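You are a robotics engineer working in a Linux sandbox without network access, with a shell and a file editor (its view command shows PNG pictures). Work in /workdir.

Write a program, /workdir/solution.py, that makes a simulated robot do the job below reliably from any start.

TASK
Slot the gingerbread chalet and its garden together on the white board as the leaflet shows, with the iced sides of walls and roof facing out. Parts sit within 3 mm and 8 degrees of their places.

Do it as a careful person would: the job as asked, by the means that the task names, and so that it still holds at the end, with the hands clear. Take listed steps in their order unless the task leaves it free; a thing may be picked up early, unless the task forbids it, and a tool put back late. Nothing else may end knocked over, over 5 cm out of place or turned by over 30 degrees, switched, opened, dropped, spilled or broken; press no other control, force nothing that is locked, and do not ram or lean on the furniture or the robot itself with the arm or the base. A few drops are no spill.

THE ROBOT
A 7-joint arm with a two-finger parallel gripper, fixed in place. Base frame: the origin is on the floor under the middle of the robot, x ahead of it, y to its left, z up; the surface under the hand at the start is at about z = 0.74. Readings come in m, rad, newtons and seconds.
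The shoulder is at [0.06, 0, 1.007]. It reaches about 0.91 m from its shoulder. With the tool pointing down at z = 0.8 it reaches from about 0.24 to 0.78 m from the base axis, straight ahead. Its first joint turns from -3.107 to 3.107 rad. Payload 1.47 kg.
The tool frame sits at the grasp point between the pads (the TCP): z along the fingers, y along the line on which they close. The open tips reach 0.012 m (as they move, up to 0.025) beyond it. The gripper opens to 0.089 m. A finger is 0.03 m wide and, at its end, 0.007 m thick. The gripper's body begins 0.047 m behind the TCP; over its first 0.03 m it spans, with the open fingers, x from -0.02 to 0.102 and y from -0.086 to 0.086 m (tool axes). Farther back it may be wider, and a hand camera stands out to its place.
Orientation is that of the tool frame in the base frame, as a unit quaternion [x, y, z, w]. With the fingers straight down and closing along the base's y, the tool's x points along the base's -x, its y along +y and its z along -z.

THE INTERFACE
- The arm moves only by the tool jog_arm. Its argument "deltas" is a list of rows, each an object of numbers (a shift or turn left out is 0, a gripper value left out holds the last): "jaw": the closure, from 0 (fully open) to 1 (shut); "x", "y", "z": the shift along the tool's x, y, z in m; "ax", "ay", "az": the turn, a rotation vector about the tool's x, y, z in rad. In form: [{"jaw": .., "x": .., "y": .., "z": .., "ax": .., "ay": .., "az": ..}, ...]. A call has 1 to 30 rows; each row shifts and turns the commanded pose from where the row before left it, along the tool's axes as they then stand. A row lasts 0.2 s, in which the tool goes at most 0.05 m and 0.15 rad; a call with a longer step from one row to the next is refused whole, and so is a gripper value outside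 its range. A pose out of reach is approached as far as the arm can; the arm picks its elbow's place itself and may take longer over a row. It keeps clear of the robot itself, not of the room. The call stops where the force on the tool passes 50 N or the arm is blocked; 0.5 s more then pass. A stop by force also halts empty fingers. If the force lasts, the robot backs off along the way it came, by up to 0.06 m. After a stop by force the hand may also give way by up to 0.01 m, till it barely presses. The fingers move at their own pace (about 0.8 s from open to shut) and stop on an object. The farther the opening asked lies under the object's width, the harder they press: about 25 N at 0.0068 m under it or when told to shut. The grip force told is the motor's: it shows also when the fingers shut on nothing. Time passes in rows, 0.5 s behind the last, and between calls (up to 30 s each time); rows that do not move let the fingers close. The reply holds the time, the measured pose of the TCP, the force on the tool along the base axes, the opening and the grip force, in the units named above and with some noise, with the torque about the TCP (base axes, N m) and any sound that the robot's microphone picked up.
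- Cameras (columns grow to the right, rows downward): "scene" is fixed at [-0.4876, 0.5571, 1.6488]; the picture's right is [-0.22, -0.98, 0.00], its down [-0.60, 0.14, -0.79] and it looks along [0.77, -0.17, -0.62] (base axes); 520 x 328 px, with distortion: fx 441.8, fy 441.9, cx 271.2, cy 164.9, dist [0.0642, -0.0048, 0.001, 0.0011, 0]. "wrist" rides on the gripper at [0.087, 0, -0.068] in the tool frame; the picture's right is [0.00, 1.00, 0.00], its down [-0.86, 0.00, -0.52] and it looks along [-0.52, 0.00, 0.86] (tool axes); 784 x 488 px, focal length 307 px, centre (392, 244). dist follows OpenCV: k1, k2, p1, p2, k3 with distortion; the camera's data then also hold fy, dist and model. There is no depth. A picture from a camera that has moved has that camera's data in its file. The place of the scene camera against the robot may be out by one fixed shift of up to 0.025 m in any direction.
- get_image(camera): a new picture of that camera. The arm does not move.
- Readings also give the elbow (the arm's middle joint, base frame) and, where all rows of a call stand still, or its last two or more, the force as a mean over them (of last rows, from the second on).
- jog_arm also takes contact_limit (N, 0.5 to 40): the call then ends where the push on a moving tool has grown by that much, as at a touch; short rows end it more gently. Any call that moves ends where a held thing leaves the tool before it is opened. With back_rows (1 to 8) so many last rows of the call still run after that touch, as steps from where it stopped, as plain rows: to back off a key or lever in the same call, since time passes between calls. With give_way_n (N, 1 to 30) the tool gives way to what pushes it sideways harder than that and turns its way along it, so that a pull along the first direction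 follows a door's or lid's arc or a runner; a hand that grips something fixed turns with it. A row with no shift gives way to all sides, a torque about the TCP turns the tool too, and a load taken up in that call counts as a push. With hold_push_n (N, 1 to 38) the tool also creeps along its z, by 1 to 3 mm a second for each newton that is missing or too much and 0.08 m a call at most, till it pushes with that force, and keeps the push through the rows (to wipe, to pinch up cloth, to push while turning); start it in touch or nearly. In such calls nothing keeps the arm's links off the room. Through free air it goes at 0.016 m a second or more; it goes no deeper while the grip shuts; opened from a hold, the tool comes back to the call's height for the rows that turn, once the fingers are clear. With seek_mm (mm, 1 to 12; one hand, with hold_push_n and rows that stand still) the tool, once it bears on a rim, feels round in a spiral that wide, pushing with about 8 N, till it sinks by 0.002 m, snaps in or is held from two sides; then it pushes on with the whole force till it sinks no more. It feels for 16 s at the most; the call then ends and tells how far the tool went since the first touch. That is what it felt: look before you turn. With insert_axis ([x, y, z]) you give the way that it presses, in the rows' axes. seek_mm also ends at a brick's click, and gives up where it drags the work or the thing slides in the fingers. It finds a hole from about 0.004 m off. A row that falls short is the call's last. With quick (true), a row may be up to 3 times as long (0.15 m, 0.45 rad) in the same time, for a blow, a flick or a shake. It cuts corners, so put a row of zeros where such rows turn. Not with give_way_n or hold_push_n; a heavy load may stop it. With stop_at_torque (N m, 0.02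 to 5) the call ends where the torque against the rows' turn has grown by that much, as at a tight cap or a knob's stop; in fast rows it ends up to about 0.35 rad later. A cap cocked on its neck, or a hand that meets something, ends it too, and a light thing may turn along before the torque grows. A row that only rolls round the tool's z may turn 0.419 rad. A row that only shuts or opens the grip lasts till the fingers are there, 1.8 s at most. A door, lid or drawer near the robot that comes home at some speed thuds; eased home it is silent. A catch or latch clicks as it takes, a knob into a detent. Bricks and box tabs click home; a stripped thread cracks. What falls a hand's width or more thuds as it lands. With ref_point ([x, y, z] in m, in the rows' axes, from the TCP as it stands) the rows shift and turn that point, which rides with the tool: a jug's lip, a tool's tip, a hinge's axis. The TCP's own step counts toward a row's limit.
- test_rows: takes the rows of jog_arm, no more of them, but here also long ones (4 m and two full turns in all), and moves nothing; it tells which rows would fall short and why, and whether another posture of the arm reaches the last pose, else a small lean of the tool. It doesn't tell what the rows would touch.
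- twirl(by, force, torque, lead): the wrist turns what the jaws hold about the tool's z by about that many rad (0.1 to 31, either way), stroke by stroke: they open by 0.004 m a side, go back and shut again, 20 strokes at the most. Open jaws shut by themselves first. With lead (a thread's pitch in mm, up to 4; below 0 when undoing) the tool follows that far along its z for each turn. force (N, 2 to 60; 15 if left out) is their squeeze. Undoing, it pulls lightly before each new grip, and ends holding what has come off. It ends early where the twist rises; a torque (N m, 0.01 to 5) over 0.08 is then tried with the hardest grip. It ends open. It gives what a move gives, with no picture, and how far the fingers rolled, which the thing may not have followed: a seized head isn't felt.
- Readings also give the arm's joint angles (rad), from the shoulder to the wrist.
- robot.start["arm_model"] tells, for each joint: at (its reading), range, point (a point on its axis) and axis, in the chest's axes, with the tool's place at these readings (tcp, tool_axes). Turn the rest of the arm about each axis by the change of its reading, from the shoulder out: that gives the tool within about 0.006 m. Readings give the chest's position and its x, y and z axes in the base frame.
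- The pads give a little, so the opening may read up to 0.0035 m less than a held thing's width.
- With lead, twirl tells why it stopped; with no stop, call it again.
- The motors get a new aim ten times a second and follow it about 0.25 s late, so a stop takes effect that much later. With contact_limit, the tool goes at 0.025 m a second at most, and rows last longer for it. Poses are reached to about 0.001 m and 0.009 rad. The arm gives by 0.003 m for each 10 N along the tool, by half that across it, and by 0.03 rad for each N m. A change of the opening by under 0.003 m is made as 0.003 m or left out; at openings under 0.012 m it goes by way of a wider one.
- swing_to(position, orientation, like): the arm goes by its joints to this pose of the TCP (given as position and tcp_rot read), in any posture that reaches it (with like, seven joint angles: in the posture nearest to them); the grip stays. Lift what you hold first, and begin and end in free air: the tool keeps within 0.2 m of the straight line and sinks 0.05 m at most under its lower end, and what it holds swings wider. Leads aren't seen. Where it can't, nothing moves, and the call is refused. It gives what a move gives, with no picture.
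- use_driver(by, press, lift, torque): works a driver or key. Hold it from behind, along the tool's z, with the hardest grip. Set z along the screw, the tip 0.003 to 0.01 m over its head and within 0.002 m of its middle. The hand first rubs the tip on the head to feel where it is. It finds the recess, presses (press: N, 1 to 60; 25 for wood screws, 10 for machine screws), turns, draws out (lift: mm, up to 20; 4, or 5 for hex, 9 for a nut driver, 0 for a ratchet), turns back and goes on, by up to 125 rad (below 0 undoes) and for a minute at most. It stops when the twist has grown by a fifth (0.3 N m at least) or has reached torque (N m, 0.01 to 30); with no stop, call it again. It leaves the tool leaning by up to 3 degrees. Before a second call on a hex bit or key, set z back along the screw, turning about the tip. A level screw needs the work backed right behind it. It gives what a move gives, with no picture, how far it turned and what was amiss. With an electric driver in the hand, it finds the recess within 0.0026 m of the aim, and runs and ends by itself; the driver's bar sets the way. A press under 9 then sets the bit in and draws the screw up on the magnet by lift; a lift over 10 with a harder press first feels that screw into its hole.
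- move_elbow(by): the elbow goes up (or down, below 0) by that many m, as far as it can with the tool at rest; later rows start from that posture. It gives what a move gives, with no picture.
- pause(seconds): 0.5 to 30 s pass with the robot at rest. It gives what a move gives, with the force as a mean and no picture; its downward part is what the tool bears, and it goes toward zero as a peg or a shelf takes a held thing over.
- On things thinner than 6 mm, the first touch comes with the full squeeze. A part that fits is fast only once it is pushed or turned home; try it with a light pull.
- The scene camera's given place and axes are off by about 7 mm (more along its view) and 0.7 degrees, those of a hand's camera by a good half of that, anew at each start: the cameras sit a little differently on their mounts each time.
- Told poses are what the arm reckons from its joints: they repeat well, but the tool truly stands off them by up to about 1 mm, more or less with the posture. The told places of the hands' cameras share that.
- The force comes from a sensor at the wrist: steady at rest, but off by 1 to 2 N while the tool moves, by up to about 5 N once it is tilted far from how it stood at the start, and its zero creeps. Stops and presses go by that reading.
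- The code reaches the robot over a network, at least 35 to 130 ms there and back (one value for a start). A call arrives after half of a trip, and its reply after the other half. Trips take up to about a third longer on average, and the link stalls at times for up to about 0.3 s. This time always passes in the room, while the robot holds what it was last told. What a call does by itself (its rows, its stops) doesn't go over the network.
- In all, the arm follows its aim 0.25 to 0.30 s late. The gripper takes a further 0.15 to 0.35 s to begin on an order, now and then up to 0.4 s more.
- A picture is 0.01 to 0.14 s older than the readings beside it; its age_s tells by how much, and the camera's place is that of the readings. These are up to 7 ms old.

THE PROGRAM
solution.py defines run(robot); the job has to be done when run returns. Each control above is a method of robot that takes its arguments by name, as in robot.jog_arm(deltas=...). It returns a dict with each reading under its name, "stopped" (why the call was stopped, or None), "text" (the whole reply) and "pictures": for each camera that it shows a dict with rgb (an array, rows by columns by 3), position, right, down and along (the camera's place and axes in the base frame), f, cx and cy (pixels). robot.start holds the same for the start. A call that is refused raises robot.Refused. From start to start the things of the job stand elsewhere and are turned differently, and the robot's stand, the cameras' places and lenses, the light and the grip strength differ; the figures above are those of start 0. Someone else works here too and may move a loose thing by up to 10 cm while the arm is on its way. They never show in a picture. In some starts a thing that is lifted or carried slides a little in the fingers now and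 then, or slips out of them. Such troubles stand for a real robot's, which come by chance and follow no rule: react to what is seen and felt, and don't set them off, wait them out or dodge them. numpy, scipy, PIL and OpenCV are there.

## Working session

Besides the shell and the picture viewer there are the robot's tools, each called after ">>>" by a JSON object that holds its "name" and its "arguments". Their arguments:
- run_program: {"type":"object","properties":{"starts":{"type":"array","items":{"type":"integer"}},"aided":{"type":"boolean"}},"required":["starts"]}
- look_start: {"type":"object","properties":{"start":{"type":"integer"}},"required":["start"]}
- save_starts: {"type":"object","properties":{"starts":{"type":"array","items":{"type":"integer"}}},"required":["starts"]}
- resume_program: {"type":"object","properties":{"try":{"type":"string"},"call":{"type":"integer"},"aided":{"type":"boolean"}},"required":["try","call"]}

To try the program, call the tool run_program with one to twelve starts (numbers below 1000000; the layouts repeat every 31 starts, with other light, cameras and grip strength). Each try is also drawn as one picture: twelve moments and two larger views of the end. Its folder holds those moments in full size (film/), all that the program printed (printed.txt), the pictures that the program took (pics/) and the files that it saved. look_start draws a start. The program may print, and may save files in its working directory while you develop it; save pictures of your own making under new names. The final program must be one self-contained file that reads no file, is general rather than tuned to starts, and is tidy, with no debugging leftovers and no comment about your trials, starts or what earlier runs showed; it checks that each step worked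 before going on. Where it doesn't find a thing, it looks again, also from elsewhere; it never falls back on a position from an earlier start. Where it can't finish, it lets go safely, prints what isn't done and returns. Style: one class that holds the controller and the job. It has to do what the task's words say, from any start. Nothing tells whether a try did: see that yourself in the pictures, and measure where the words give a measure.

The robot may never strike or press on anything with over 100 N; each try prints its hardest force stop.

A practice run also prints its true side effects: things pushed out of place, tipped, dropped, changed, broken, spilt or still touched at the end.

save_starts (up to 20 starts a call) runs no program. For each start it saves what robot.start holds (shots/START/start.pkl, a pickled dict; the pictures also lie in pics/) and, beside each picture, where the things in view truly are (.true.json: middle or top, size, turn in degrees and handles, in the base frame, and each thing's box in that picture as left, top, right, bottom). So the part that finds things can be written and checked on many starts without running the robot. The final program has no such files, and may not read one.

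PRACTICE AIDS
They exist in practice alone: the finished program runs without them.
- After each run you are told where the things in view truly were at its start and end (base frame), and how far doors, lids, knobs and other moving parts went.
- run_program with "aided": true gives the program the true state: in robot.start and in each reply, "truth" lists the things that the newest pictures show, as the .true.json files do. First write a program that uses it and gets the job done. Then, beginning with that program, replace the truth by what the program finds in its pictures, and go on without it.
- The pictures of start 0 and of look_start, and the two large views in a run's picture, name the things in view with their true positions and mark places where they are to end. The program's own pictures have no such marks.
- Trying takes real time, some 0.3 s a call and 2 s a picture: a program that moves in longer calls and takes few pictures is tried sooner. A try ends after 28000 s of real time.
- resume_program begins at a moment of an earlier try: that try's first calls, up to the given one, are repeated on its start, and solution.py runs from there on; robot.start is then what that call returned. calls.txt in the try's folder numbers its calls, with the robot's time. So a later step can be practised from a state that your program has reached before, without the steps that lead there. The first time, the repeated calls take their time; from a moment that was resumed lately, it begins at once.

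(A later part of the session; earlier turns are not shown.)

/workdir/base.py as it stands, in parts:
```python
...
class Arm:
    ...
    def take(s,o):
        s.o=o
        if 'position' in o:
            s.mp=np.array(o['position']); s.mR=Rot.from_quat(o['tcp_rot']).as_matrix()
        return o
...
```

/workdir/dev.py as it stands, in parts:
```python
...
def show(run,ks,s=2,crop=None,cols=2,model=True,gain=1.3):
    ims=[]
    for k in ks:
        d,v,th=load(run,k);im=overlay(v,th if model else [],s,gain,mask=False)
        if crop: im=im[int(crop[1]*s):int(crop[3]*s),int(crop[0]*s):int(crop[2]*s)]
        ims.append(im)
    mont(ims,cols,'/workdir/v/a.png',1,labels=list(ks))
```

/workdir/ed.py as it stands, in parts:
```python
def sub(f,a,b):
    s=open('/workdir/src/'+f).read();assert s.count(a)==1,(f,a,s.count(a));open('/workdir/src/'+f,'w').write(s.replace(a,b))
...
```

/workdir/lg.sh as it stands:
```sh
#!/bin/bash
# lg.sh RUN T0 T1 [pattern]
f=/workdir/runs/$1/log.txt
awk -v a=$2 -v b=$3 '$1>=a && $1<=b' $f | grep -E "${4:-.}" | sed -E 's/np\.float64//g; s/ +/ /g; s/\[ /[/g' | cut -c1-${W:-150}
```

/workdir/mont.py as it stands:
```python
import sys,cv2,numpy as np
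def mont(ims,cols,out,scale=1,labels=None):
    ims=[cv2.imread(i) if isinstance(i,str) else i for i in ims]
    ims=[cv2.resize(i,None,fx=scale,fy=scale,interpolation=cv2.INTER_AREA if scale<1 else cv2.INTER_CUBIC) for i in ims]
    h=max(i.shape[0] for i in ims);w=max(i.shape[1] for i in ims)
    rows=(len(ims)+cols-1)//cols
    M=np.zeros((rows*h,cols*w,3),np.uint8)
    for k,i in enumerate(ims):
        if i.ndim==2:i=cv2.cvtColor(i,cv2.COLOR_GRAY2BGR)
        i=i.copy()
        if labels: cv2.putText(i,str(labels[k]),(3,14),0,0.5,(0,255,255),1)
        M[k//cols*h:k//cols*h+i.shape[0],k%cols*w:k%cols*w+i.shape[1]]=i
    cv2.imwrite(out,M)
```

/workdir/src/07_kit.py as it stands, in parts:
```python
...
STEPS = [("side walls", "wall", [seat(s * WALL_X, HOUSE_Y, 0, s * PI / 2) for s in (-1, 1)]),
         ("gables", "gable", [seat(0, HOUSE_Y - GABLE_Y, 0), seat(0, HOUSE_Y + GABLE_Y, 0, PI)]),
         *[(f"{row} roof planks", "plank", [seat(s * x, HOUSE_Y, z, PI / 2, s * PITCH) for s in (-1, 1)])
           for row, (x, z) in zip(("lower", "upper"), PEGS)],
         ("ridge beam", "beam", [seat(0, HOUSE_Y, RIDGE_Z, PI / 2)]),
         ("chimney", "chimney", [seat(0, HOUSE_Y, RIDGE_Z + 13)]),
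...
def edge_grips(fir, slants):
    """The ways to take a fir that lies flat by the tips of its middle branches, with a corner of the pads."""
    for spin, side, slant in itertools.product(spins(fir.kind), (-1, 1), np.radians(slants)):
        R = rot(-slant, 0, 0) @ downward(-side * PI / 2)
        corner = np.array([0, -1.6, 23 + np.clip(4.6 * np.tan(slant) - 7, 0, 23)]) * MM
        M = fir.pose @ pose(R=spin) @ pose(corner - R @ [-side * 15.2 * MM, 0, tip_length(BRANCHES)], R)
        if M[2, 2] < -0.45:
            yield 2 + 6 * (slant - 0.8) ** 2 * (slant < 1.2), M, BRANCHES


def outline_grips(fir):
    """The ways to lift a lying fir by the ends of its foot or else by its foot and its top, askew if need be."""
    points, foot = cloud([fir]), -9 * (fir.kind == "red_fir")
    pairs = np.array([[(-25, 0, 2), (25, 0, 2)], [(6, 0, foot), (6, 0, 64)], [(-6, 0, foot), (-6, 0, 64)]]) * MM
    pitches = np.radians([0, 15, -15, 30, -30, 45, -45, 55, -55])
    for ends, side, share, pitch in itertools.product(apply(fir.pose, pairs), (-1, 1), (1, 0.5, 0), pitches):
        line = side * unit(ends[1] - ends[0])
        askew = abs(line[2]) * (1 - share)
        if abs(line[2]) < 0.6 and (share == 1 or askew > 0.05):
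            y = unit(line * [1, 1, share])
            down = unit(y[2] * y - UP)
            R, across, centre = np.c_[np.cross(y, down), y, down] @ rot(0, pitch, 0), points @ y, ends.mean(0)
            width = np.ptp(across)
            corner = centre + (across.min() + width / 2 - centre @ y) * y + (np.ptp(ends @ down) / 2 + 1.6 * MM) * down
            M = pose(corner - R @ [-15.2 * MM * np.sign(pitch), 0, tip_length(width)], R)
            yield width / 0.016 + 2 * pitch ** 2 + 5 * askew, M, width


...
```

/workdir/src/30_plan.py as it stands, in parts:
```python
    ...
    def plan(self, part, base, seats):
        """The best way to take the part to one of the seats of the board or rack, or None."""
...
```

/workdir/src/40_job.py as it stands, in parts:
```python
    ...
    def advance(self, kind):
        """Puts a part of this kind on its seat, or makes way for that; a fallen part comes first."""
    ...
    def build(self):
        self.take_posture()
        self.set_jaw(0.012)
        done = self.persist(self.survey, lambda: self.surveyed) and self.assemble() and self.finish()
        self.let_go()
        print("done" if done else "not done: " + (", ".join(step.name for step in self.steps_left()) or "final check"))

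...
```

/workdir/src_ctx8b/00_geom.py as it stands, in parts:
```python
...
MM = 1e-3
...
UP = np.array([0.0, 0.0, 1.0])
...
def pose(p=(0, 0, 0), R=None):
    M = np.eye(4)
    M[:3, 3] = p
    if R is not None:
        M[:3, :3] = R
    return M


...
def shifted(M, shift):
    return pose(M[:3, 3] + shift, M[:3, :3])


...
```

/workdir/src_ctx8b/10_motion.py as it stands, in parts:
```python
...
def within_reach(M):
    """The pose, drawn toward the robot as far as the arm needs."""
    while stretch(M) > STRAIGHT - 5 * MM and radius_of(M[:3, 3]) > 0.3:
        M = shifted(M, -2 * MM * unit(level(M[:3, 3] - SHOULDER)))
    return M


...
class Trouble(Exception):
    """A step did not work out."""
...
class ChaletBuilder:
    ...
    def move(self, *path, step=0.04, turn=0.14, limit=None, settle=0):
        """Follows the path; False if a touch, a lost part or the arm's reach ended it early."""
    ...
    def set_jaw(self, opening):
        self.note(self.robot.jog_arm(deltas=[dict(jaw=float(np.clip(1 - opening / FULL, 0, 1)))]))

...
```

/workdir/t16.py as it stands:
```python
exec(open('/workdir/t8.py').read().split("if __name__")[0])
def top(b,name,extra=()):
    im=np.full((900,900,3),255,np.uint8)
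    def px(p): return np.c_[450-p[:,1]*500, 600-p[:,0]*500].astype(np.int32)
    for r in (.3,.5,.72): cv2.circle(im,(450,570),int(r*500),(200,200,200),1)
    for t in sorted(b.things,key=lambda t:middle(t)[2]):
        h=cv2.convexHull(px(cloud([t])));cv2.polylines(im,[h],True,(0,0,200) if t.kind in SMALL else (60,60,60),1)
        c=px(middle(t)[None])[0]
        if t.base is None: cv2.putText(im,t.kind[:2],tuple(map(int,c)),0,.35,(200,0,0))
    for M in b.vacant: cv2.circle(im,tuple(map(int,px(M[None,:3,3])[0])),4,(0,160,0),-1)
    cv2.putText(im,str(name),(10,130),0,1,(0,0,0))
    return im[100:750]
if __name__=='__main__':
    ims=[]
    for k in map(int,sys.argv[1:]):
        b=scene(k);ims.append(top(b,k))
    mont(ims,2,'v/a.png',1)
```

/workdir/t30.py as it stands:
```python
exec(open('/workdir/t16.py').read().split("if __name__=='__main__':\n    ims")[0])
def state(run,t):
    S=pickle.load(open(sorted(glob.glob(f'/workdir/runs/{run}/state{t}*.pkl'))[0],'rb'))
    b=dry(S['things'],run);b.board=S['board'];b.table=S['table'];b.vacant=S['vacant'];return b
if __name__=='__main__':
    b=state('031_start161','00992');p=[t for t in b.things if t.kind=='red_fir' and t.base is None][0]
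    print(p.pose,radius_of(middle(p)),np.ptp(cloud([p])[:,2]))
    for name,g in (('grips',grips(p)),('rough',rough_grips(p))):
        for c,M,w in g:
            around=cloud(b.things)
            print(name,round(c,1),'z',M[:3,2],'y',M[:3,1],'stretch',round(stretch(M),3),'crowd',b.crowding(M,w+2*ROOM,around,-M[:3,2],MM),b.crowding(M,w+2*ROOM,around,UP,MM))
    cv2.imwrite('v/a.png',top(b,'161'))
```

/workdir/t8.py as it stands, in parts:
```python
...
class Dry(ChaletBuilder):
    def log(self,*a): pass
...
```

View /workdir/v/a.png

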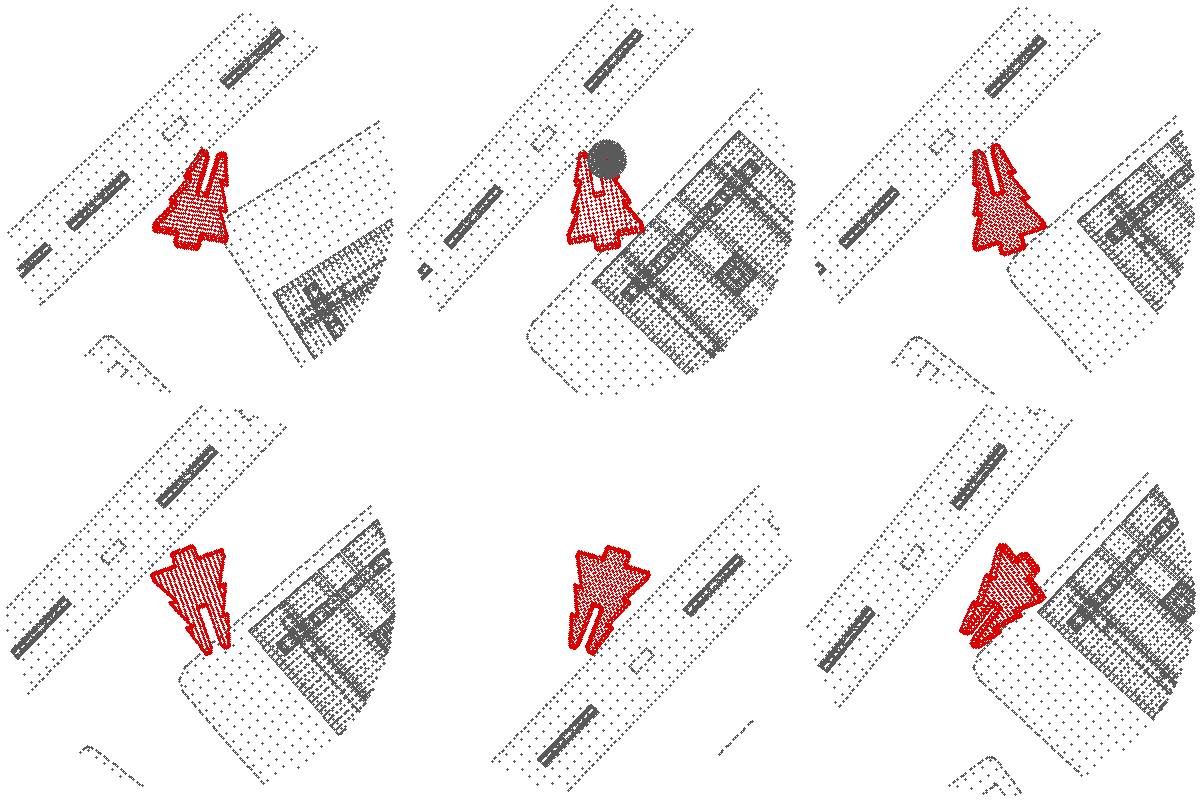

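```bash
cd /workdir && cat e16.py exp.sh; python - <<'E'
exec(open('/workdir/t30.py').read().split("if __name__=='__main__':\n    b=state")[0])
b=state('031_start161','00992');p=[t for t in b.things if t.kind=='red_fir' and t.base is None][0]
for _ in range(4):
    if p.base is not b.board: b.advance('red_fir')
print(b.line)
E
./resume.sh 031_start161 992.9
```

```text
class Tester(ChaletBuilder):
    """Opens the fingers on the way, to practise the recovery."""
    DROPS = dict(plank=(0, 2), beam=(0,), chimney=(0,), red_fir=(0,), white_fir=(1,), toadstool=(0,))

    def carry(self, plan):
        if not hasattr(self, 'done_drops'):
            self.done_drops = []
            self.rng = np.random.default_rng(int(self.board.pose[0, 3] * 1e6))
        kind = plan.take.part.kind
        key = (kind, sum(t.kind == kind and t.base is self.board for t in self.things))
        self.to_drop = plan.base is self.board and key[1] in self.DROPS.get(kind, ()) and key not in self.done_drops and key
        return super().carry(plan)

    def travel(self, goal, roughly=False):
        if self.held is not None and getattr(self, 'to_drop', None):
            self.done_drops.append(self.to_drop)
            self.to_drop = None
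            path = self.route(goal, self.safe_height(goal))
            k = int(self.rng.integers(0, len(path)))
            self.move(*path[:k + 1])
            width = self.opening
            self.set_jaw(width + 0.006)
            self.set_jaw(width - 0.002)
            self.log('DROP', self.held.kind, k, len(path), self.tool[:3, 3])
            raise Trouble('test drop')
        return super().travel(goal, roughly)

    def sweep(self):
        self.sweeps = getattr(self, 'sweeps', 0) + bool(self.missing)
        if self.sweeps < 3:
            super().sweep()

    def assemble(self):
        left = []
        for name, kind, seats in STEPS:
            self.sweeps = 0
            if not self.persist(lambda: self.advance(kind),
                                lambda: not any(place is other for place in seats for other in self.open_seats(kind))):
                left.append(name)
                self.log('GAVEUP', name)
                self.missing = []
                if kind in LONG:
                    self.skip = ('plank', 'beam', 'chimney')
                if kind == 'red_fir':
                    self.skip = ('white_fir',)
        return left

    def open_seats(self, kind):
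        return [] if kind in getattr(self, 'skip', ()) else super().open_seats(kind)


def run(robot):
    Tester(robot).build()
#!/bin/bash
cd /workdir; cat src/*.py $1 > solution.py; python3 -c "import ast;ast.parse(open('solution.py').read())"
031_start161: STOP:re 3.6+0.3/w50/p17 laid113 hand17 PARK:re 8.0/p60 /p20.
runs/031_start161 runs/031_start161/state00992.9.pkl call ['777', '992.9', 's', 'jog_arm']
```

>>> {"name": "resume_program", "arguments": {"try": "031_start161", "call": 777, "aided": true}}

```text
start 161: the program ran to its end; ended at 1652 s after 478 calls; force stops 0; side effects: none; picture: runs/032_start161/film.png
truly, at the start (base frame, m): gingerbread board middle [0.282, 0.416, 0.748], turned -47.0 degrees; gingerbread side wall middle [0.035, 0.479, 0.783], turned -39.0 degrees; gingerbread gable middle [0.092, 0.549, 0.798], turned -39.0 degrees; gingerbread side wall middle [0.064, 0.514, 0.783], turned -39.0 degrees; gingerbread gable middle [0.12, 0.584, 0.798], turned -39.0 degrees; gingerbread roof plank middle [0.393, 0.118, 0.744], turned 33.0 degrees; gingerbread roof plank middle [0.595, 0.352, 0.744], turned -151.0 degrees; gingerbread roof plank middle [0.418, 0.234, 0.744], turned -119.0 degrees; gingerbread roof plank middle [0.251, 0.23, 0.744], turned 41.0 degrees; sugar ridge beam middle [0.456, 0.279, 0.746], turned -134.0 degrees; red-dotted fir half middle [0.275, 0.692, 0.789], turned -43.0 degrees; white-dotted fir half middle [0.326, 0.644, 0.784], turned -43.0 degrees; red-dotted fir half middle [0.377, 0.596, 0.789], turned -43.0 degrees; white-dotted fir half middle [0.428, 0.548, 0.784], turned -43.0 degrees; gingerbread chimney middle [0.187, 0.726, 0.759], turned 87.0 degrees; marzipan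 toadstool middle [0.582, 0.388, 0.767], turned 128.0 degrees
truly, at the end (base frame, m): gingerbread board middle [0.282, 0.417, 0.748], turned -46.0 degrees; gingerbread side wall middle [0.268, 0.467, 0.777], turned -136.0 degrees; gingerbread gable middle [0.269, 0.405, 0.802], turned -46.0 degrees; gingerbread side wall middle [0.332, 0.401, 0.777], turned 44.0 degrees; gingerbread gable middle [0.33, 0.463, 0.802], turned 134.0 degrees; gingerbread roof plank middle [0.338, 0.394, 0.819], turned -46.0 degrees; gingerbread roof plank middle [0.319, 0.415, 0.834], turned 134.0 degrees; gingerbread roof plank middle [0.262, 0.475, 0.819], turned -46.0 degrees; gingerbread roof plank middle [0.282, 0.454, 0.834], turned 134.0 degrees; sugar ridge beam middle [0.3, 0.435, 0.845], turned 134.0 degrees; red-dotted fir half middle [0.304, 0.304, 0.783], turned -47.0 degrees; white-dotted fir half middle [0.305, 0.304, 0.788], turned 43.0 degrees; gingerbread chimney middle [0.3, 0.435, 0.862], turned 44.0 degrees; marzipan toadstool middle [0.255, 0.341, 0.766], turned -137.0 degrees; wall holder middle [0.078, 0.532, 0.751], turned -39.0 degrees; fir holder middle [0.381, 0.592, 0.751], turned -43.0 degrees
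the red_fir slipped out of the fingers
the white_fir slipped out of the fingers
```

```bash
cd /workdir && W=170 ./lg.sh 032_start161 0 2000 'STOPOVER|PLAN|TROUBLE|clasp|confirm|DOWN|DRAG|EARLY' | head -50; cat runs/032_start161/printed.txt
```

```text
994.0 STOPOVER ((3.5507764443865444), (0.3108166070040268), (0.0500000000000001), array([0., 0., 1.]), array([0.40234472, 0.2542353 , 0.7684389 ]))
1016.9 clasp 49.2 2.1 [0.08 0.14 0.05]
1071.3 confirm red_fir 1.38 [0.42 0.23 0.74] [-0. 1. 0.] err [0.3 -0. 0.4] tilt 90 yaw -145.0 None
1071.3 PLAN red_fir 7.96 0.0 [-0. 0. 0.04 -1.93 -1.93 0.52] fir_rack
1102.8 clasp 38.4 0.7 [0.18 -0.1 0.51]
1105.3 clasp 38.0 0.7 [0.1 -0.08 0.41]
1108.2 clasp 37.6 0.4 [0.08 -0.04 0.34]
1110.9 clasp 35.6 2.8 [-0.03 -0.27 1.47]
1113.7 TROUBLE the red_fir slipped out of the fingers
1137.9 confirm red_fir 1.37 [0.42 0.24 0.74] [-0. 1. -0.] err [0.2 0.5 0.4] tilt 90 yaw -144.0 None
1137.9 PLAN red_fir 7.96 0.0 [-0. 0. 0.04 -1.93 -1.93 0.52] fir_rack
1170.4 clasp 38.0 1.1 [-0.04 -0.2 0.87]
1172.9 clasp 37.6 0.2 [-0.12 -0.16 0.41]
1180.0 clasp 36.8 0.1 [-0.03 -0.3 0.68]
1182.5 clasp 36.0 0.3 [0.06 -0.23 0.69]
1185.0 clasp 35.2 0.4 [0.06 -0.16 0.57]
1187.5 clasp 32.4 1.6 [0. -0.18 0.81]
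1190.0 clasp 33.2 0.1 [-0.09 0. 0.35]
1192.5 clasp 32.0 0.0 [-0.07 0.01 0.36]
1195.1 clasp 31.2 0.3 [-0.05 -0.04 0.5 ]
1198.0 clasp 30.4 0.2 [0.09 -0.11 0.49]
1200.3 clasp 29.6 0.1 [0.1 -0.1 0.48]
1202.8 clasp 28.8 0.7 [-0.04 -0.22 0.99]
1205.1 clasp 29.2 2.8 [-0.08 -0.18 0.25]
1236.9 DOWN red_fir [0. 0.] -0.37 short 0.0
1240.6 PLAN red_fir 1.2 0.0 [0.01 0. 0.06 -0. -2.97 -0. ] board
1264.9 clasp 5.6 27.0 [0.06 0.03 0.12]
1267.4 clasp 6.0 4.8 [0.02 -0.02 0.17]
1309.3 DOWN red_fir [0. 0.] 0.04 short 0.0
1312.8 PLAN white_fir 2.05 14.0 [-0. -0. 0.08 0. 3.14 0. ] board
1338.3 clasp 6.0 5.5 [0.18 -0.07 0. ]
1410.3 DOWN white_fir [0. 0.] 11.43 short 14.0
1413.6 PLAN white_fir 2.36 14.0 [0. -0. 0.08 0. 3.14 0. ] board
1430.0 clasp 6.0 5.5 [0.17 -0.2 0.44]
1431.9 EARLY stopped in row 5: the held thing left the tool; the commanded pose is now the measured one [] [1.06 0.98 0.24 0.93 -0.22 1.25 -1.12] 4.0 0.0
1433.0 TROUBLE the white_fir slipped out of the fingers
1454.2 confirm white_fir 1.27 [0.33 0.64 0.78] [0. -0. 1.] err [-0.2 -0.3 0.9] tilt 0 yaw -43.0 fir_rack
1454.2 PLAN white_fir 2.3 14.0 [0. 0. 0.08 0. 3.14 0. ] board
1488.8 clasp 6.0 5.2 [0.1 -0.26 -0.09]
1561.8 DOWN white_fir [0. 0.] 12.16 short 14.0
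1565.1 PLAN toadstool 1.9 0.0 [-0. -0. 0.04 -2.4 -1.84 0.21] board
1587.7 clasp 25.2 3.4 [0.07 -0.22 -0.13]
1617.8 DOWN toadstool [0. 0.] 0.21 short 0.0
the red_fir slipped out of the fingers
the white_fir slipped out of the fingers
```

```bash
cd /workdir && W=170 ./lg.sh 032_start161 1071 1236 | grep -v "clasp\|face" | head -60; grep -H "clasp 3[0-9]\.\|clasp 4[0-9]\." runs/0{29,30,31}_*/log.txt | awk '$3>33' | cut -c1-90 | head -40
```

```text
1071.3 view 107
1071.3 confirm red_fir 1.38 [0.42 0.23 0.74] [-0. 1. 0.] err [0.3 -0. 0.4] tilt 90 yaw -145.0 None
1071.3 PLAN red_fir 7.96 0.0 [-0. 0. 0.04 -1.93 -1.93 0.52] fir_rack
1089.3 view 108
1089.3 track red_fir [-0.11 -0.78 -0.08 -0.21 -0.04 -0.91] 201 0.96 True
1089.3 pick err [0.2 -0.8 0.3] tilt 90 yaw -145.0
1096.0 view 109
1096.0 track red_fir [0.27 0.2 0.42 -0.48 -0.75 4.52] 205 0.98 True
1096.0 pick err [0.5 -0.6 0.7] tilt 90 yaw -145.0
1099.0 creep 2.58 [-0.07 0.4 0. ] [0. 0. 0.] 0.1 m
1099.8 creep 1.88 [-0.17 0.1 0. ] [0.11 0. 0.04] 0.2 
1100.7 creep 1.48 [0.13 -0.4 0. ] [-0.11 0.1 0.03] 0.1 
1101.5 creep 0.08 [0.43 -0.4 0. ] [0.31 -0.02 0.03] 0.2 
1113.7 hold? 37.2 0.1
1113.7 TROUBLE the red_fir slipped out of the fingers
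1127.3 view 110
1131.1 view 111
1133.3 view 112
1137.9 view 113
1137.9 confirm red_fir 1.37 [0.42 0.24 0.74] [-0. 1. -0.] err [0.2 0.5 0.4] tilt 90 yaw -144.0 None
1137.9 PLAN red_fir 7.96 0.0 [-0. 0. 0.04 -1.93 -1.93 0.52] fir_rack
1156.1 view 114
1156.1 track red_fir [0.11 -0.21 -0.13 -0.19 -0.04 0.26] 201 0.97 True
1156.1 pick err [0.3 0.3 0.3] tilt 90 yaw -144.0
1162.7 view 115
1162.7 track red_fir [0.51 -0.24 -0.25 -0.33 -0.96 4.87] 205 0.96 True
1162.7 pick err [0.8 0. 0.1] tilt 90 yaw -144.0
1165.7 creep 3.16 [0.25 0.01 0. ] [0. 0. 0.] 0.0 m
1166.5 creep 2.06 [0.45 0.11 0. ] [0.05 0.05 0.11] 0.1 
1167.4 creep 1.06 [0.35 -0.39 0. ] [-0.06 -0.06 -0.01] 0.1 
1168.2 creep 0.36 [0.15 -0.09 0. ] [-0.15 0.05 0.19] 0.1 
1169.1 creep -0.64 [-0.35 0.01 0. ] [0.08 0.04 0.15] 0.1 
1213.2 view 116
1213.2 grip [0.58 0.53 0.06 -22.59 45.92 -15.12] 126 0.4 0.26 -0.03
1213.2 slid? [5.65 0.65 10.6 -5.26 -28.26 -5.27] 0.97 0.91 -0.11 True
1213.2 track fir_rack [0.28 0.27 0.37 4.34 -2.15 3.85] 514 0.98 True
1213.2 held err [-1.2 0.1 0.1] tilt 0 yaw -43.0 board ? to go [0.58 -0.44 142.04 -24.26 -3.46 6.88]
1219.4 view 117
1219.4 grip [0.05 0.03 -0.08 1.59 -0.04 -0.55] 147 0.97 0.98 -0.14
1219.4 track fir_rack [-0.02 0.1 0.25 1.45 -2.38 -0.46] 362 0.98 True
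1219.4 held err [-1.5 0.6 0.9] tilt 1 yaw -44.0 board ? to go [1.500e-01 -2.000e-02 2.666e+01 6.300e+00 -1.120e+00 -5.100e-01]
1222.2 creep 15.88 [-0.07 -0.49 -0. ] [0. 0. 0.] 2.7 m
1223.0 creep 14.68 [-0.06 -0.28 -0. ] [0.08 0.14 0.08] 2.7 
1223.9 creep 13.78 [0.24 0.02 0. ] [-0.04 0.21 0.06] 2.8 
1224.7 creep 12.58 [0.45 -0.27 0. ] [-0.13 0.17 0.05] 3.1 
1225.6 creep 12.68 [0.25 -0.27 0. ] [-0.1 0.04 0.04] 2.4 
1226.4 creep 11.38 [-0.14 0.53 0. ] [-0.08 -0.27 0.13] 3.0 
1227.3 creep 10.69 [0.26 0.54 0. ] [0.03 0.08 0.21] 3.2 
1228.1 creep 9.29 [0.17 0.74 0. ] [0.03 -0.03 -0.04] 2.4 
1229.0 creep 9.08 [-0.03 -0.16 -0. ] [0.12 0.37 0.07] 2.9 
1229.8 creep 7.28 [-0.22 0.35 0. ] [-0. -0.1 -0.04] 2.9 
1230.7 creep 6.58 [0.08 0.25 0. ] [-0. -0.08 0.07] 2.9 
1231.5 creep 6.68 [0.08 0.25 0. ] [-0.1 -0.17 0.05] 2.7 
1232.4 creep 5.78 [0.29 0.16 0. ] [-0.08 -0.03 -0.06] 2.7 
1233.3 creep 4.48 [-0.1 0.06 -0. ] [0.03 -0.03 -0.05] 2.4 
1234.1 creep 3.38 [-0.2 0.27 0. ] [0.03 -0.02 0.06] 2.3 
1235.0 creep 2.78 [-0.19 0.27 0. ] [-0.08 0.08 0.35] 2.4 
runs/029_start23/log.txt:1864.2 clasp 38.4 9.2 [-0.35 -0.62 -0.5 ]
runs/029_start23/log.txt:1866.6 clasp 39.2 3.3 [-0.09 -0.69 -0.61]
runs/029_start23/log.txt:1961.9 clasp 39.2 2.7 [-0.01 -0.05 -0.35]
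runs/029_start23/log.txt:2050.1 clasp 38.1 0.3 [-0.29 -0.08 -0.32]
runs/029_start23/log.txt:2052.7 clasp 37.2 0.4 [-0.35 -0.03 -0.35]
runs/029_start23/log.txt:2055.3 clasp 33.9 1.1 [-0.26 -0.1  -0.12]
runs/029_start23/log.txt:2057.7 clasp 36.1 0.1 [-0.34  0.25 -0.97]
runs/029_start23/log.txt:2060.3 clasp 34.7 0.0 [-0.36  0.3  -0.97]
runs/029_start23/log.txt:2062.7 clasp 33.9 0.0 [-0.38  0.27 -0.95]
runs/029_start23/log.txt:2065.1 clasp 33.3 0.1 [-0.51 -0.01 -0.66]
runs/029_start23/log.txt:2521.3 clasp 39.2 3.3 [ 0.09 -0.07 -0.29]
```

```bash
cd /workdir && grep -E "PLAN|STOPOVER" runs/029_start23/log.txt | awk '$1>1750 && $1<2530' | cut -c1-140; python - <<'E'
exec(open('/workdir/dev.py').read())
show('032_start161',[115,116,117],s=3,crop=(300,230,490,400),cols=3,model=False,gain=2.2)
E
```

```text
1832.0 STOPOVER (np.float64(2.0), np.float64(0.46216332686703854), 0.039, array([0., 0., 1.]), array([0.66043328, 0.27109848, 0.74922427]))
1932.8 STOPOVER (np.float64(2.0651966938865596), 0.0, 0.039, array([0., 0., 1.]), array([0.53939043, 0.17731591, 0.74303058]))
2017.0 STOPOVER None
2017.0 PLAN red_fir 17.03 0.0 [-0.   -0.    0.04 -1.93 -1.93  0.52] board
2182.2 PLAN red_fir 2.64 0.0 [ 0.02  0.    0.05  3.09 -0.   -0.55] board
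2280.4 PLAN white_fir 2.82 14.0 [0.   0.   0.08 0.   3.14 0.  ] board
2386.0 PLAN white_fir 3.66 13.0 [-0.01 -0.    0.08  0.    2.97 -0.  ] board
2429.7 STOPOVER None
2495.4 PLAN white_fir 5.23 2.0 [-0.01  0.    0.03 -1.56  1.56 -0.94] board
```

View /workdir/v/a.png

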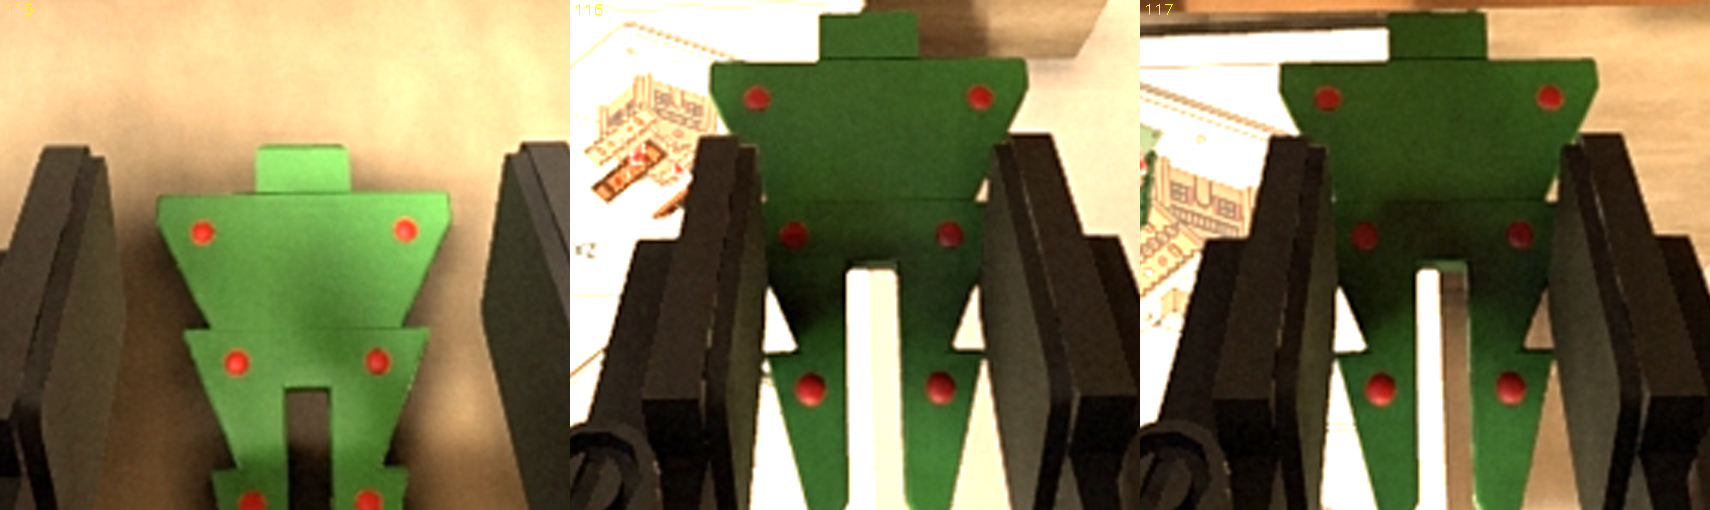

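```bash
cd /workdir && cat > /tmp/p.py <<'E'
exec(open('/workdir/ed.py').read())
sub('07_kit.py','''        corner = np.array([0, -1.6, 23 + np.clip(4.6 * np.tan(slant) - 7, 0, 23)]) * MM
''','''        corner = np.array([0, -2.3, np.interp(slant, np.radians([30, 62, 75, 90]), [21, 25.5, 29, 46])]) * MM
''')
sub('07_kit.py','''/ 2 + 1.6 * MM) * down''','''/ 2 + 2.3 * MM) * down''')
E
python /tmp/p.py
cat > e17.py <<'E'


class Tester(ChaletBuilder):
    """Firs only: opens the fingers near the rack, to practise the recovery."""

    def carry(self, plan):
        if not hasattr(self, 'done_drops'):
            self.done_drops = []
            self.rng = np.random.default_rng(int(self.board.pose[0, 3] * 1e6))
            self.vacant = [self.board.pose @ pose([x, 0.04, 0]) for x in (-0.06, 0.0, 0.06)]
        kind = plan.take.part.kind
        key = (kind, sum(t.kind == kind and t.base is self.board for t in self.things))
        self.to_drop = plan.base is self.board and key not in self.done_drops and key
        return super().carry(plan)

    def travel(self, goal, roughly=False):
        if self.held is not None and getattr(self, 'to_drop', None):
            self.done_drops.append(self.to_drop)
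            self.to_drop = None
            self.move(within_reach(shifted(self.aim, UP * 0.06)))
            self.move(within_reach(shifted(self.aim, np.r_[self.rng.uniform(-0.03, 0.03, 2), 0])))
            width = self.opening
            self.set_jaw(width + 0.006)
            self.set_jaw(width - 0.002)
            self.log('DROP', self.held.kind, self.tool[:3, 3])
            raise Trouble('test drop')
        return super().travel(goal, roughly)

    def sweep(self):
        self.sweeps = getattr(self, 'sweeps', 0) + bool(self.missing)
        if self.sweeps < 3:
            super().sweep()

    def finish(self):
        return True


def run(robot):
    STEPS[:] = STEPS[6:8]
    Tester(robot).build()
E
./exp.sh e17.py; (python t31.py 0 2 4 6 8 10 12 > /tmp/a1.txt 2>&1 &  python t31.py 1 3 5 7 9 11 13 > /tmp/a2.txt 2>&1; wait); cat /tmp/a1.txt /tmp/a2.txt | grep -c FAIL;  cat /tmp/a1.txt /tmp/a2.txt | grep FAIL
```

```text
6
2/0: r0.63 z0.761 apex out0.4 up-0.47 | FAIL [0s]
3/2: r0.62 z0.776 apex out0.6 up0.48 | FAIL [1s]
9/0: r0.64 z0.756 apex out0.7 up0.25 | FAIL [0s]
9/1: r0.63 z0.752 apex out-0.8 up0.26 | FAIL [1s]
11/0: r0.68 z0.754 apex out-0.3 up-0.25 | FAIL [0s]
13/2: r0.59 z0.761 apex out0.1 up-0.42 | FAIL [0s]
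```

>>> {"name": "run_program", "arguments": {"starts": [0,2,5,10,11], "aided": true}}

```text
start 0: the program ran to its end; ended at 2010 s after 1425 calls; force stops 0; side effects: none; picture: runs/033_start0/film.png
truly, at the start (base frame, m): gingerbread board middle [0.462, 0.318, 0.748], turned -46.0 degrees; gingerbread side wall middle [0.201, 0.411, 0.783], turned -29.0 degrees; gingerbread gable middle [0.245, 0.49, 0.798], turned -29.0 degrees; gingerbread side wall middle [0.223, 0.45, 0.783], turned -29.0 degrees; gingerbread gable middle [0.267, 0.529, 0.798], turned -29.0 degrees; gingerbread roof plank middle [0.573, -0.007, 0.744], turned 64.0 degrees; gingerbread roof plank middle [0.553, 0.107, 0.744], turned 43.0 degrees; gingerbread roof plank middle [0.607, 0.149, 0.744], turned 47.0 degrees; gingerbread roof plank middle [0.707, 0.284, 0.744], turned 51.0 degrees; sugar ridge beam middle [0.782, 0.15, 0.746], turned 31.0 degrees; red-dotted fir half middle [0.354, 0.64, 0.789], turned -46.0 degrees; white-dotted fir half middle [0.402, 0.59, 0.784], turned -46.0 degrees; red-dotted fir half middle [0.451, 0.54, 0.789], turned -46.0 degrees; white-dotted fir half middle [0.5, 0.489, 0.784], turned -46.0 degrees; gingerbread chimney middle [0.428, 0.481, 0.759], turned 127.0 degrees; marzipan toadstool middle [0.643, 0.233, 0.759], turned -168.0 degrees
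truly, at the end (base frame, m): gingerbread board middle [0.462, 0.318, 0.748], turned -46.0 degrees; gingerbread side wall middle [0.195, 0.403, 0.783], turned -29.0 degrees; gingerbread gable middle [0.238, 0.482, 0.798], turned -29.0 degrees; gingerbread side wall middle [0.217, 0.443, 0.783], turned -29.0 degrees; gingerbread gable middle [0.258, 0.518, 0.798], turned -29.0 degrees; gingerbread roof plank middle [0.573, -0.007, 0.744], turned 64.0 degrees; gingerbread roof plank middle [0.553, 0.107, 0.744], turned 43.0 degrees; gingerbread roof plank middle [0.607, 0.149, 0.744], turned 47.0 degrees; gingerbread roof plank middle [0.707, 0.284, 0.744], turned 51.0 degrees; sugar ridge beam middle [0.782, 0.15, 0.746], turned 31.0 degrees; red-dotted fir half middle [0.486, 0.205, 0.783], turned 134.0 degrees; white-dotted fir half middle [0.35, 0.345, 0.788], turned 44.0 degrees; red-dotted fir half middle [0.35, 0.345, 0.783], turned 134.0 degrees; white-dotted fir half middle [0.486, 0.205, 0.788], turned 44.0 degrees; gingerbread chimney middle [0.428, 0.481, 0.759], turned 127.0 degrees; marzipan toadstool middle [0.643, 0.233, 0.759], turned -168.0 degrees
test drop
test drop
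the red_fir is not where it was
the red_fir slipped out of the fingers
the red_fir slipped out of the fingers
test drop
test drop
done

start 2: the program ran to its end; ended at 805 s after 601 calls; force stops 0; side effects: none; picture: runs/033_start2/film.png
truly, at the start (base frame, m): gingerbread board middle [0.433, 0.282, 0.748], turned 32.0 degrees; gingerbread side wall middle [0.259, 0.441, 0.783], turned -44.0 degrees; gingerbread gable middle [0.322, 0.506, 0.798], turned -44.0 degrees; gingerbread side wall middle [0.291, 0.474, 0.783], turned -44.0 degrees; gingerbread gable middle [0.353, 0.538, 0.798], turned -44.0 degrees; gingerbread roof plank middle [0.552, 0.012, 0.744], turned 27.0 degrees; gingerbread roof plank middle [0.73, 0.251, 0.744], turned 110.0 degrees; gingerbread roof plank middle [0.605, 0.138, 0.744], turned -142.0 degrees; gingerbread roof plank middle [0.65, 0.185, 0.744], turned 41.0 degrees; sugar ridge beam middle [0.848, 0.19, 0.746], turned -161.0 degrees; red-dotted fir half middle [0.459, 0.564, 0.789], turned -47.0 degrees; white-dotted fir half middle [0.506, 0.512, 0.784], turned -47.0 degrees; red-dotted fir half middle [0.554, 0.461, 0.789], turned -47.0 degrees; white-dotted fir half middle [0.601, 0.409, 0.784], turned -47.0 degrees; gingerbread chimney middle [0.566, 0.1, 0.759], turned 141.0 degrees; marzipan toadstool middle [0.442, 0.067, 0.759], turned -26.0 degrees
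truly, at the end (base frame, m): gingerbread board middle [0.433, 0.282, 0.748], turned 32.0 degrees; gingerbread side wall middle [0.259, 0.441, 0.783], turned -44.0 degrees; gingerbread gable middle [0.322, 0.506, 0.798], turned -44.0 degrees; gingerbread side wall middle [0.291, 0.474, 0.783], turned -44.0 degrees; gingerbread gable middle [0.353, 0.538, 0.798], turned -44.0 degrees; gingerbread roof plank middle [0.552, 0.012, 0.744], turned 27.0 degrees; gingerbread roof plank middle [0.73, 0.251, 0.744], turned 110.0 degrees; gingerbread roof plank middle [0.605, 0.138, 0.744], turned -142.0 degrees; gingerbread roof plank middle [0.65, 0.185, 0.744], turned 41.0 degrees; sugar ridge beam middle [0.848, 0.19, 0.746], turned -161.0 degrees; red-dotted fir half middle [0.549, 0.282, 0.783], turned 32.0 degrees; white-dotted fir half middle [0.385, 0.178, 0.788], turned -58.0 degrees; red-dotted fir half middle [0.385, 0.178, 0.783], turned -148.0 degrees; white-dotted fir half middle [0.549, 0.282, 0.788], turned -58.0 degrees; gingerbread chimney middle [0.566, 0.1, 0.759], turned 141.0 degrees; marzipan toadstool middle [0.442, 0.067, 0.759], turned -26.0 degrees
test drop
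test drop
test drop
test drop
done

start 5: the program ran to its end; ended at 696 s after 481 calls; force stops 0; side effects: none; picture: runs/033_start5/film.png
truly, at the start (base frame, m): gingerbread board middle [0.315, 0.336, 0.748], turned -48.0 degrees; gingerbread side wall middle [0.075, 0.482, 0.783], turned -46.0 degrees; gingerbread gable middle [0.14, 0.544, 0.798], turned -46.0 degrees; gingerbread side wall middle [0.108, 0.513, 0.783], turned -46.0 degrees; gingerbread gable middle [0.173, 0.575, 0.798], turned -46.0 degrees; gingerbread roof plank middle [0.398, 0.08, 0.744], turned -152.0 degrees; gingerbread roof plank middle [0.465, 0.114, 0.744], turned 42.0 degrees; gingerbread roof plank middle [0.499, 0.173, 0.744], turned 49.0 degrees; gingerbread roof plank middle [0.535, 0.231, 0.744], turned 43.0 degrees; sugar ridge beam middle [0.676, 0.245, 0.746], turned -16.0 degrees; red-dotted fir half middle [0.278, 0.632, 0.789], turned -45.0 degrees; white-dotted fir half middle [0.327, 0.583, 0.784], turned -45.0 degrees; red-dotted fir half middle [0.377, 0.533, 0.789], turned -45.0 degrees; white-dotted fir half middle [0.426, 0.483, 0.784], turned -45.0 degrees; gingerbread chimney middle [0.562, 0.262, 0.759], turned 9.0 degrees; marzipan toadstool middle [0.343, 0.646, 0.759], turned 14.0 degrees
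truly, at the end (base frame, m): gingerbread board middle [0.315, 0.336, 0.748], turned -48.0 degrees; gingerbread side wall middle [0.075, 0.482, 0.783], turned -46.0 degrees; gingerbread gable middle [0.14, 0.544, 0.798], turned -46.0 degrees; gingerbread side wall middle [0.108, 0.513, 0.783], turned -46.0 degrees; gingerbread gable middle [0.173, 0.575, 0.798], turned -46.0 degrees; gingerbread roof plank middle [0.398, 0.08, 0.744], turned -152.0 degrees; gingerbread roof plank middle [0.465, 0.114, 0.744], turned 42.0 degrees; gingerbread roof plank middle [0.499, 0.173, 0.744], turned 49.0 degrees; gingerbread roof plank middle [0.535, 0.231, 0.744], turned 43.0 degrees; sugar ridge beam middle [0.676, 0.245, 0.746], turned -16.0 degrees; red-dotted fir half middle [0.333, 0.222, 0.783], turned 132.0 degrees; white-dotted fir half middle [0.205, 0.367, 0.788], turned 42.0 degrees; red-dotted fir half middle [0.205, 0.367, 0.783], turned 132.0 degrees; white-dotted fir half middle [0.334, 0.222, 0.788], turned 42.0 degrees; gingerbread chimney middle [0.562, 0.262, 0.759], turned 9.0 degrees; marzipan toadstool middle [0.343, 0.646, 0.759], turned 14.0 degrees
test drop
test drop
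test drop
test drop
done

start 10: the program ran to its end; ended at 728 s after 423 calls; force stops 0; side effects: none; picture: runs/033_start10/film.png
truly, at the start (base frame, m): gingerbread board middle [0.394, 0.306, 0.748], turned -43.0 degrees; gingerbread side wall middle [0.139, 0.368, 0.783], turned -36.0 degrees; gingerbread gable middle [0.192, 0.44, 0.798], turned -36.0 degrees; gingerbread side wall middle [0.166, 0.404, 0.783], turned -36.0 degrees; gingerbread gable middle [0.219, 0.477, 0.798], turned -36.0 degrees; gingerbread roof plank middle [0.309, 0.158, 0.744], turned -129.0 degrees; gingerbread roof plank middle [0.498, 0.015, 0.744], turned 19.0 degrees; gingerbread roof plank middle [0.563, 0.082, 0.744], turned 38.0 degrees; gingerbread roof plank middle [0.614, 0.162, 0.744], turned 34.0 degrees; sugar ridge beam middle [0.644, 0.239, 0.746], turned 48.0 degrees; red-dotted fir half middle [0.36, 0.564, 0.789], turned -47.0 degrees; white-dotted fir half middle [0.408, 0.513, 0.784], turned -47.0 degrees; red-dotted fir half middle [0.456, 0.462, 0.789], turned -47.0 degrees; white-dotted fir half middle [0.505, 0.411, 0.784], turned -47.0 degrees; gingerbread chimney middle [0.704, 0.254, 0.759], turned -160.0 degrees; marzipan toadstool middle [0.364, 0.139, 0.759], turned 173.0 degrees
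truly, at the end (base frame, m): gingerbread board middle [0.394, 0.306, 0.748], turned -43.0 degrees; gingerbread side wall middle [0.139, 0.368, 0.783], turned -36.0 degrees; gingerbread gable middle [0.192, 0.44, 0.798], turned -36.0 degrees; gingerbread side wall middle [0.166, 0.404, 0.783], turned -36.0 degrees; gingerbread gable middle [0.219, 0.477, 0.798], turned -36.0 degrees; gingerbread roof plank middle [0.309, 0.158, 0.744], turned -129.0 degrees; gingerbread roof plank middle [0.498, 0.015, 0.744], turned 19.0 degrees; gingerbread roof plank middle [0.563, 0.082, 0.744], turned 38.0 degrees; gingerbread roof plank middle [0.614, 0.162, 0.744], turned 34.0 degrees; sugar ridge beam middle [0.644, 0.239, 0.746], turned 48.0 degrees; red-dotted fir half middle [0.423, 0.195, 0.783], turned 138.0 degrees; white-dotted fir half middle [0.379, 0.498, 0.772], turned -47.0 degrees; red-dotted fir half middle [0.281, 0.327, 0.783], turned 137.0 degrees; white-dotted fir half middle [0.282, 0.327, 0.788], turned -133.0 degrees; gingerbread chimney middle [0.704, 0.254, 0.759], turned -160.0 degrees; marzipan toadstool middle [0.364, 0.139, 0.759], turned 173.0 degrees
test drop
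test drop
test drop
no white_fir is in sight
no white_fir is in sight
not done: white-dotted fir halves

start 11: the program ran to its end; ended at 662 s after 452 calls; force stops 0; side effects: none; picture: runs/033_start11/film.png
truly, at the start (base frame, m): gingerbread board middle [0.364, 0.322, 0.748], turned -45.0 degrees; gingerbread side wall middle [0.135, 0.412, 0.783], turned -48.0 degrees; gingerbread gable middle [0.202, 0.473, 0.798], turned -48.0 degrees; gingerbread side wall middle [0.168, 0.442, 0.783], turned -48.0 degrees; gingerbread gable middle [0.235, 0.503, 0.798], turned -48.0 degrees; gingerbread roof plank middle [0.487, 0.042, 0.744], turned 46.0 degrees; gingerbread roof plank middle [0.646, 0.302, 0.744], turned 137.0 degrees; gingerbread roof plank middle [0.515, 0.156, 0.744], turned 48.0 degrees; gingerbread roof plank middle [0.579, 0.21, 0.744], turned 36.0 degrees; sugar ridge beam middle [0.718, 0.208, 0.746], turned 49.0 degrees; red-dotted fir half middle [0.319, 0.619, 0.789], turned -44.0 degrees; white-dotted fir half middle [0.37, 0.571, 0.784], turned -44.0 degrees; red-dotted fir half middle [0.42, 0.522, 0.789], turned -44.0 degrees; white-dotted fir half middle [0.47, 0.474, 0.784], turned -44.0 degrees; gingerbread chimney middle [0.572, 0.09, 0.759], turned 36.0 degrees; marzipan toadstool middle [0.223, 0.289, 0.759], turned 60.0 degrees
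truly, at the end (base frame, m): gingerbread board middle [0.364, 0.322, 0.748], turned -45.0 degrees; gingerbread side wall middle [0.135, 0.412, 0.783], turned -48.0 degrees; gingerbread gable middle [0.202, 0.473, 0.798], turned -48.0 degrees; gingerbread side wall middle [0.168, 0.442, 0.783], turned -48.0 degrees; gingerbread gable middle [0.235, 0.503, 0.798], turned -48.0 degrees; gingerbread roof plank middle [0.487, 0.042, 0.744], turned 46.0 degrees; gingerbread roof plank middle [0.646, 0.302, 0.744], turned 137.0 degrees; gingerbread roof plank middle [0.515, 0.156, 0.744], turned 48.0 degrees; gingerbread roof plank middle [0.579, 0.21, 0.744], turned 36.0 degrees; sugar ridge beam middle [0.718, 0.208, 0.746], turned 49.0 degrees; red-dotted fir half middle [0.252, 0.346, 0.783], turned 135.0 degrees; white-dotted fir half middle [0.251, 0.346, 0.788], turned 45.0 degrees; red-dotted fir half middle [0.389, 0.21, 0.783], turned 135.0 degrees; white-dotted fir half middle [0.389, 0.21, 0.788], turned 45.0 degrees; gingerbread chimney middle [0.572, 0.09, 0.759], turned 36.0 degrees; marzipan toadstool middle [0.223, 0.289, 0.759], turned 60.0 degrees
test drop
test drop
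test drop
test drop
done
```

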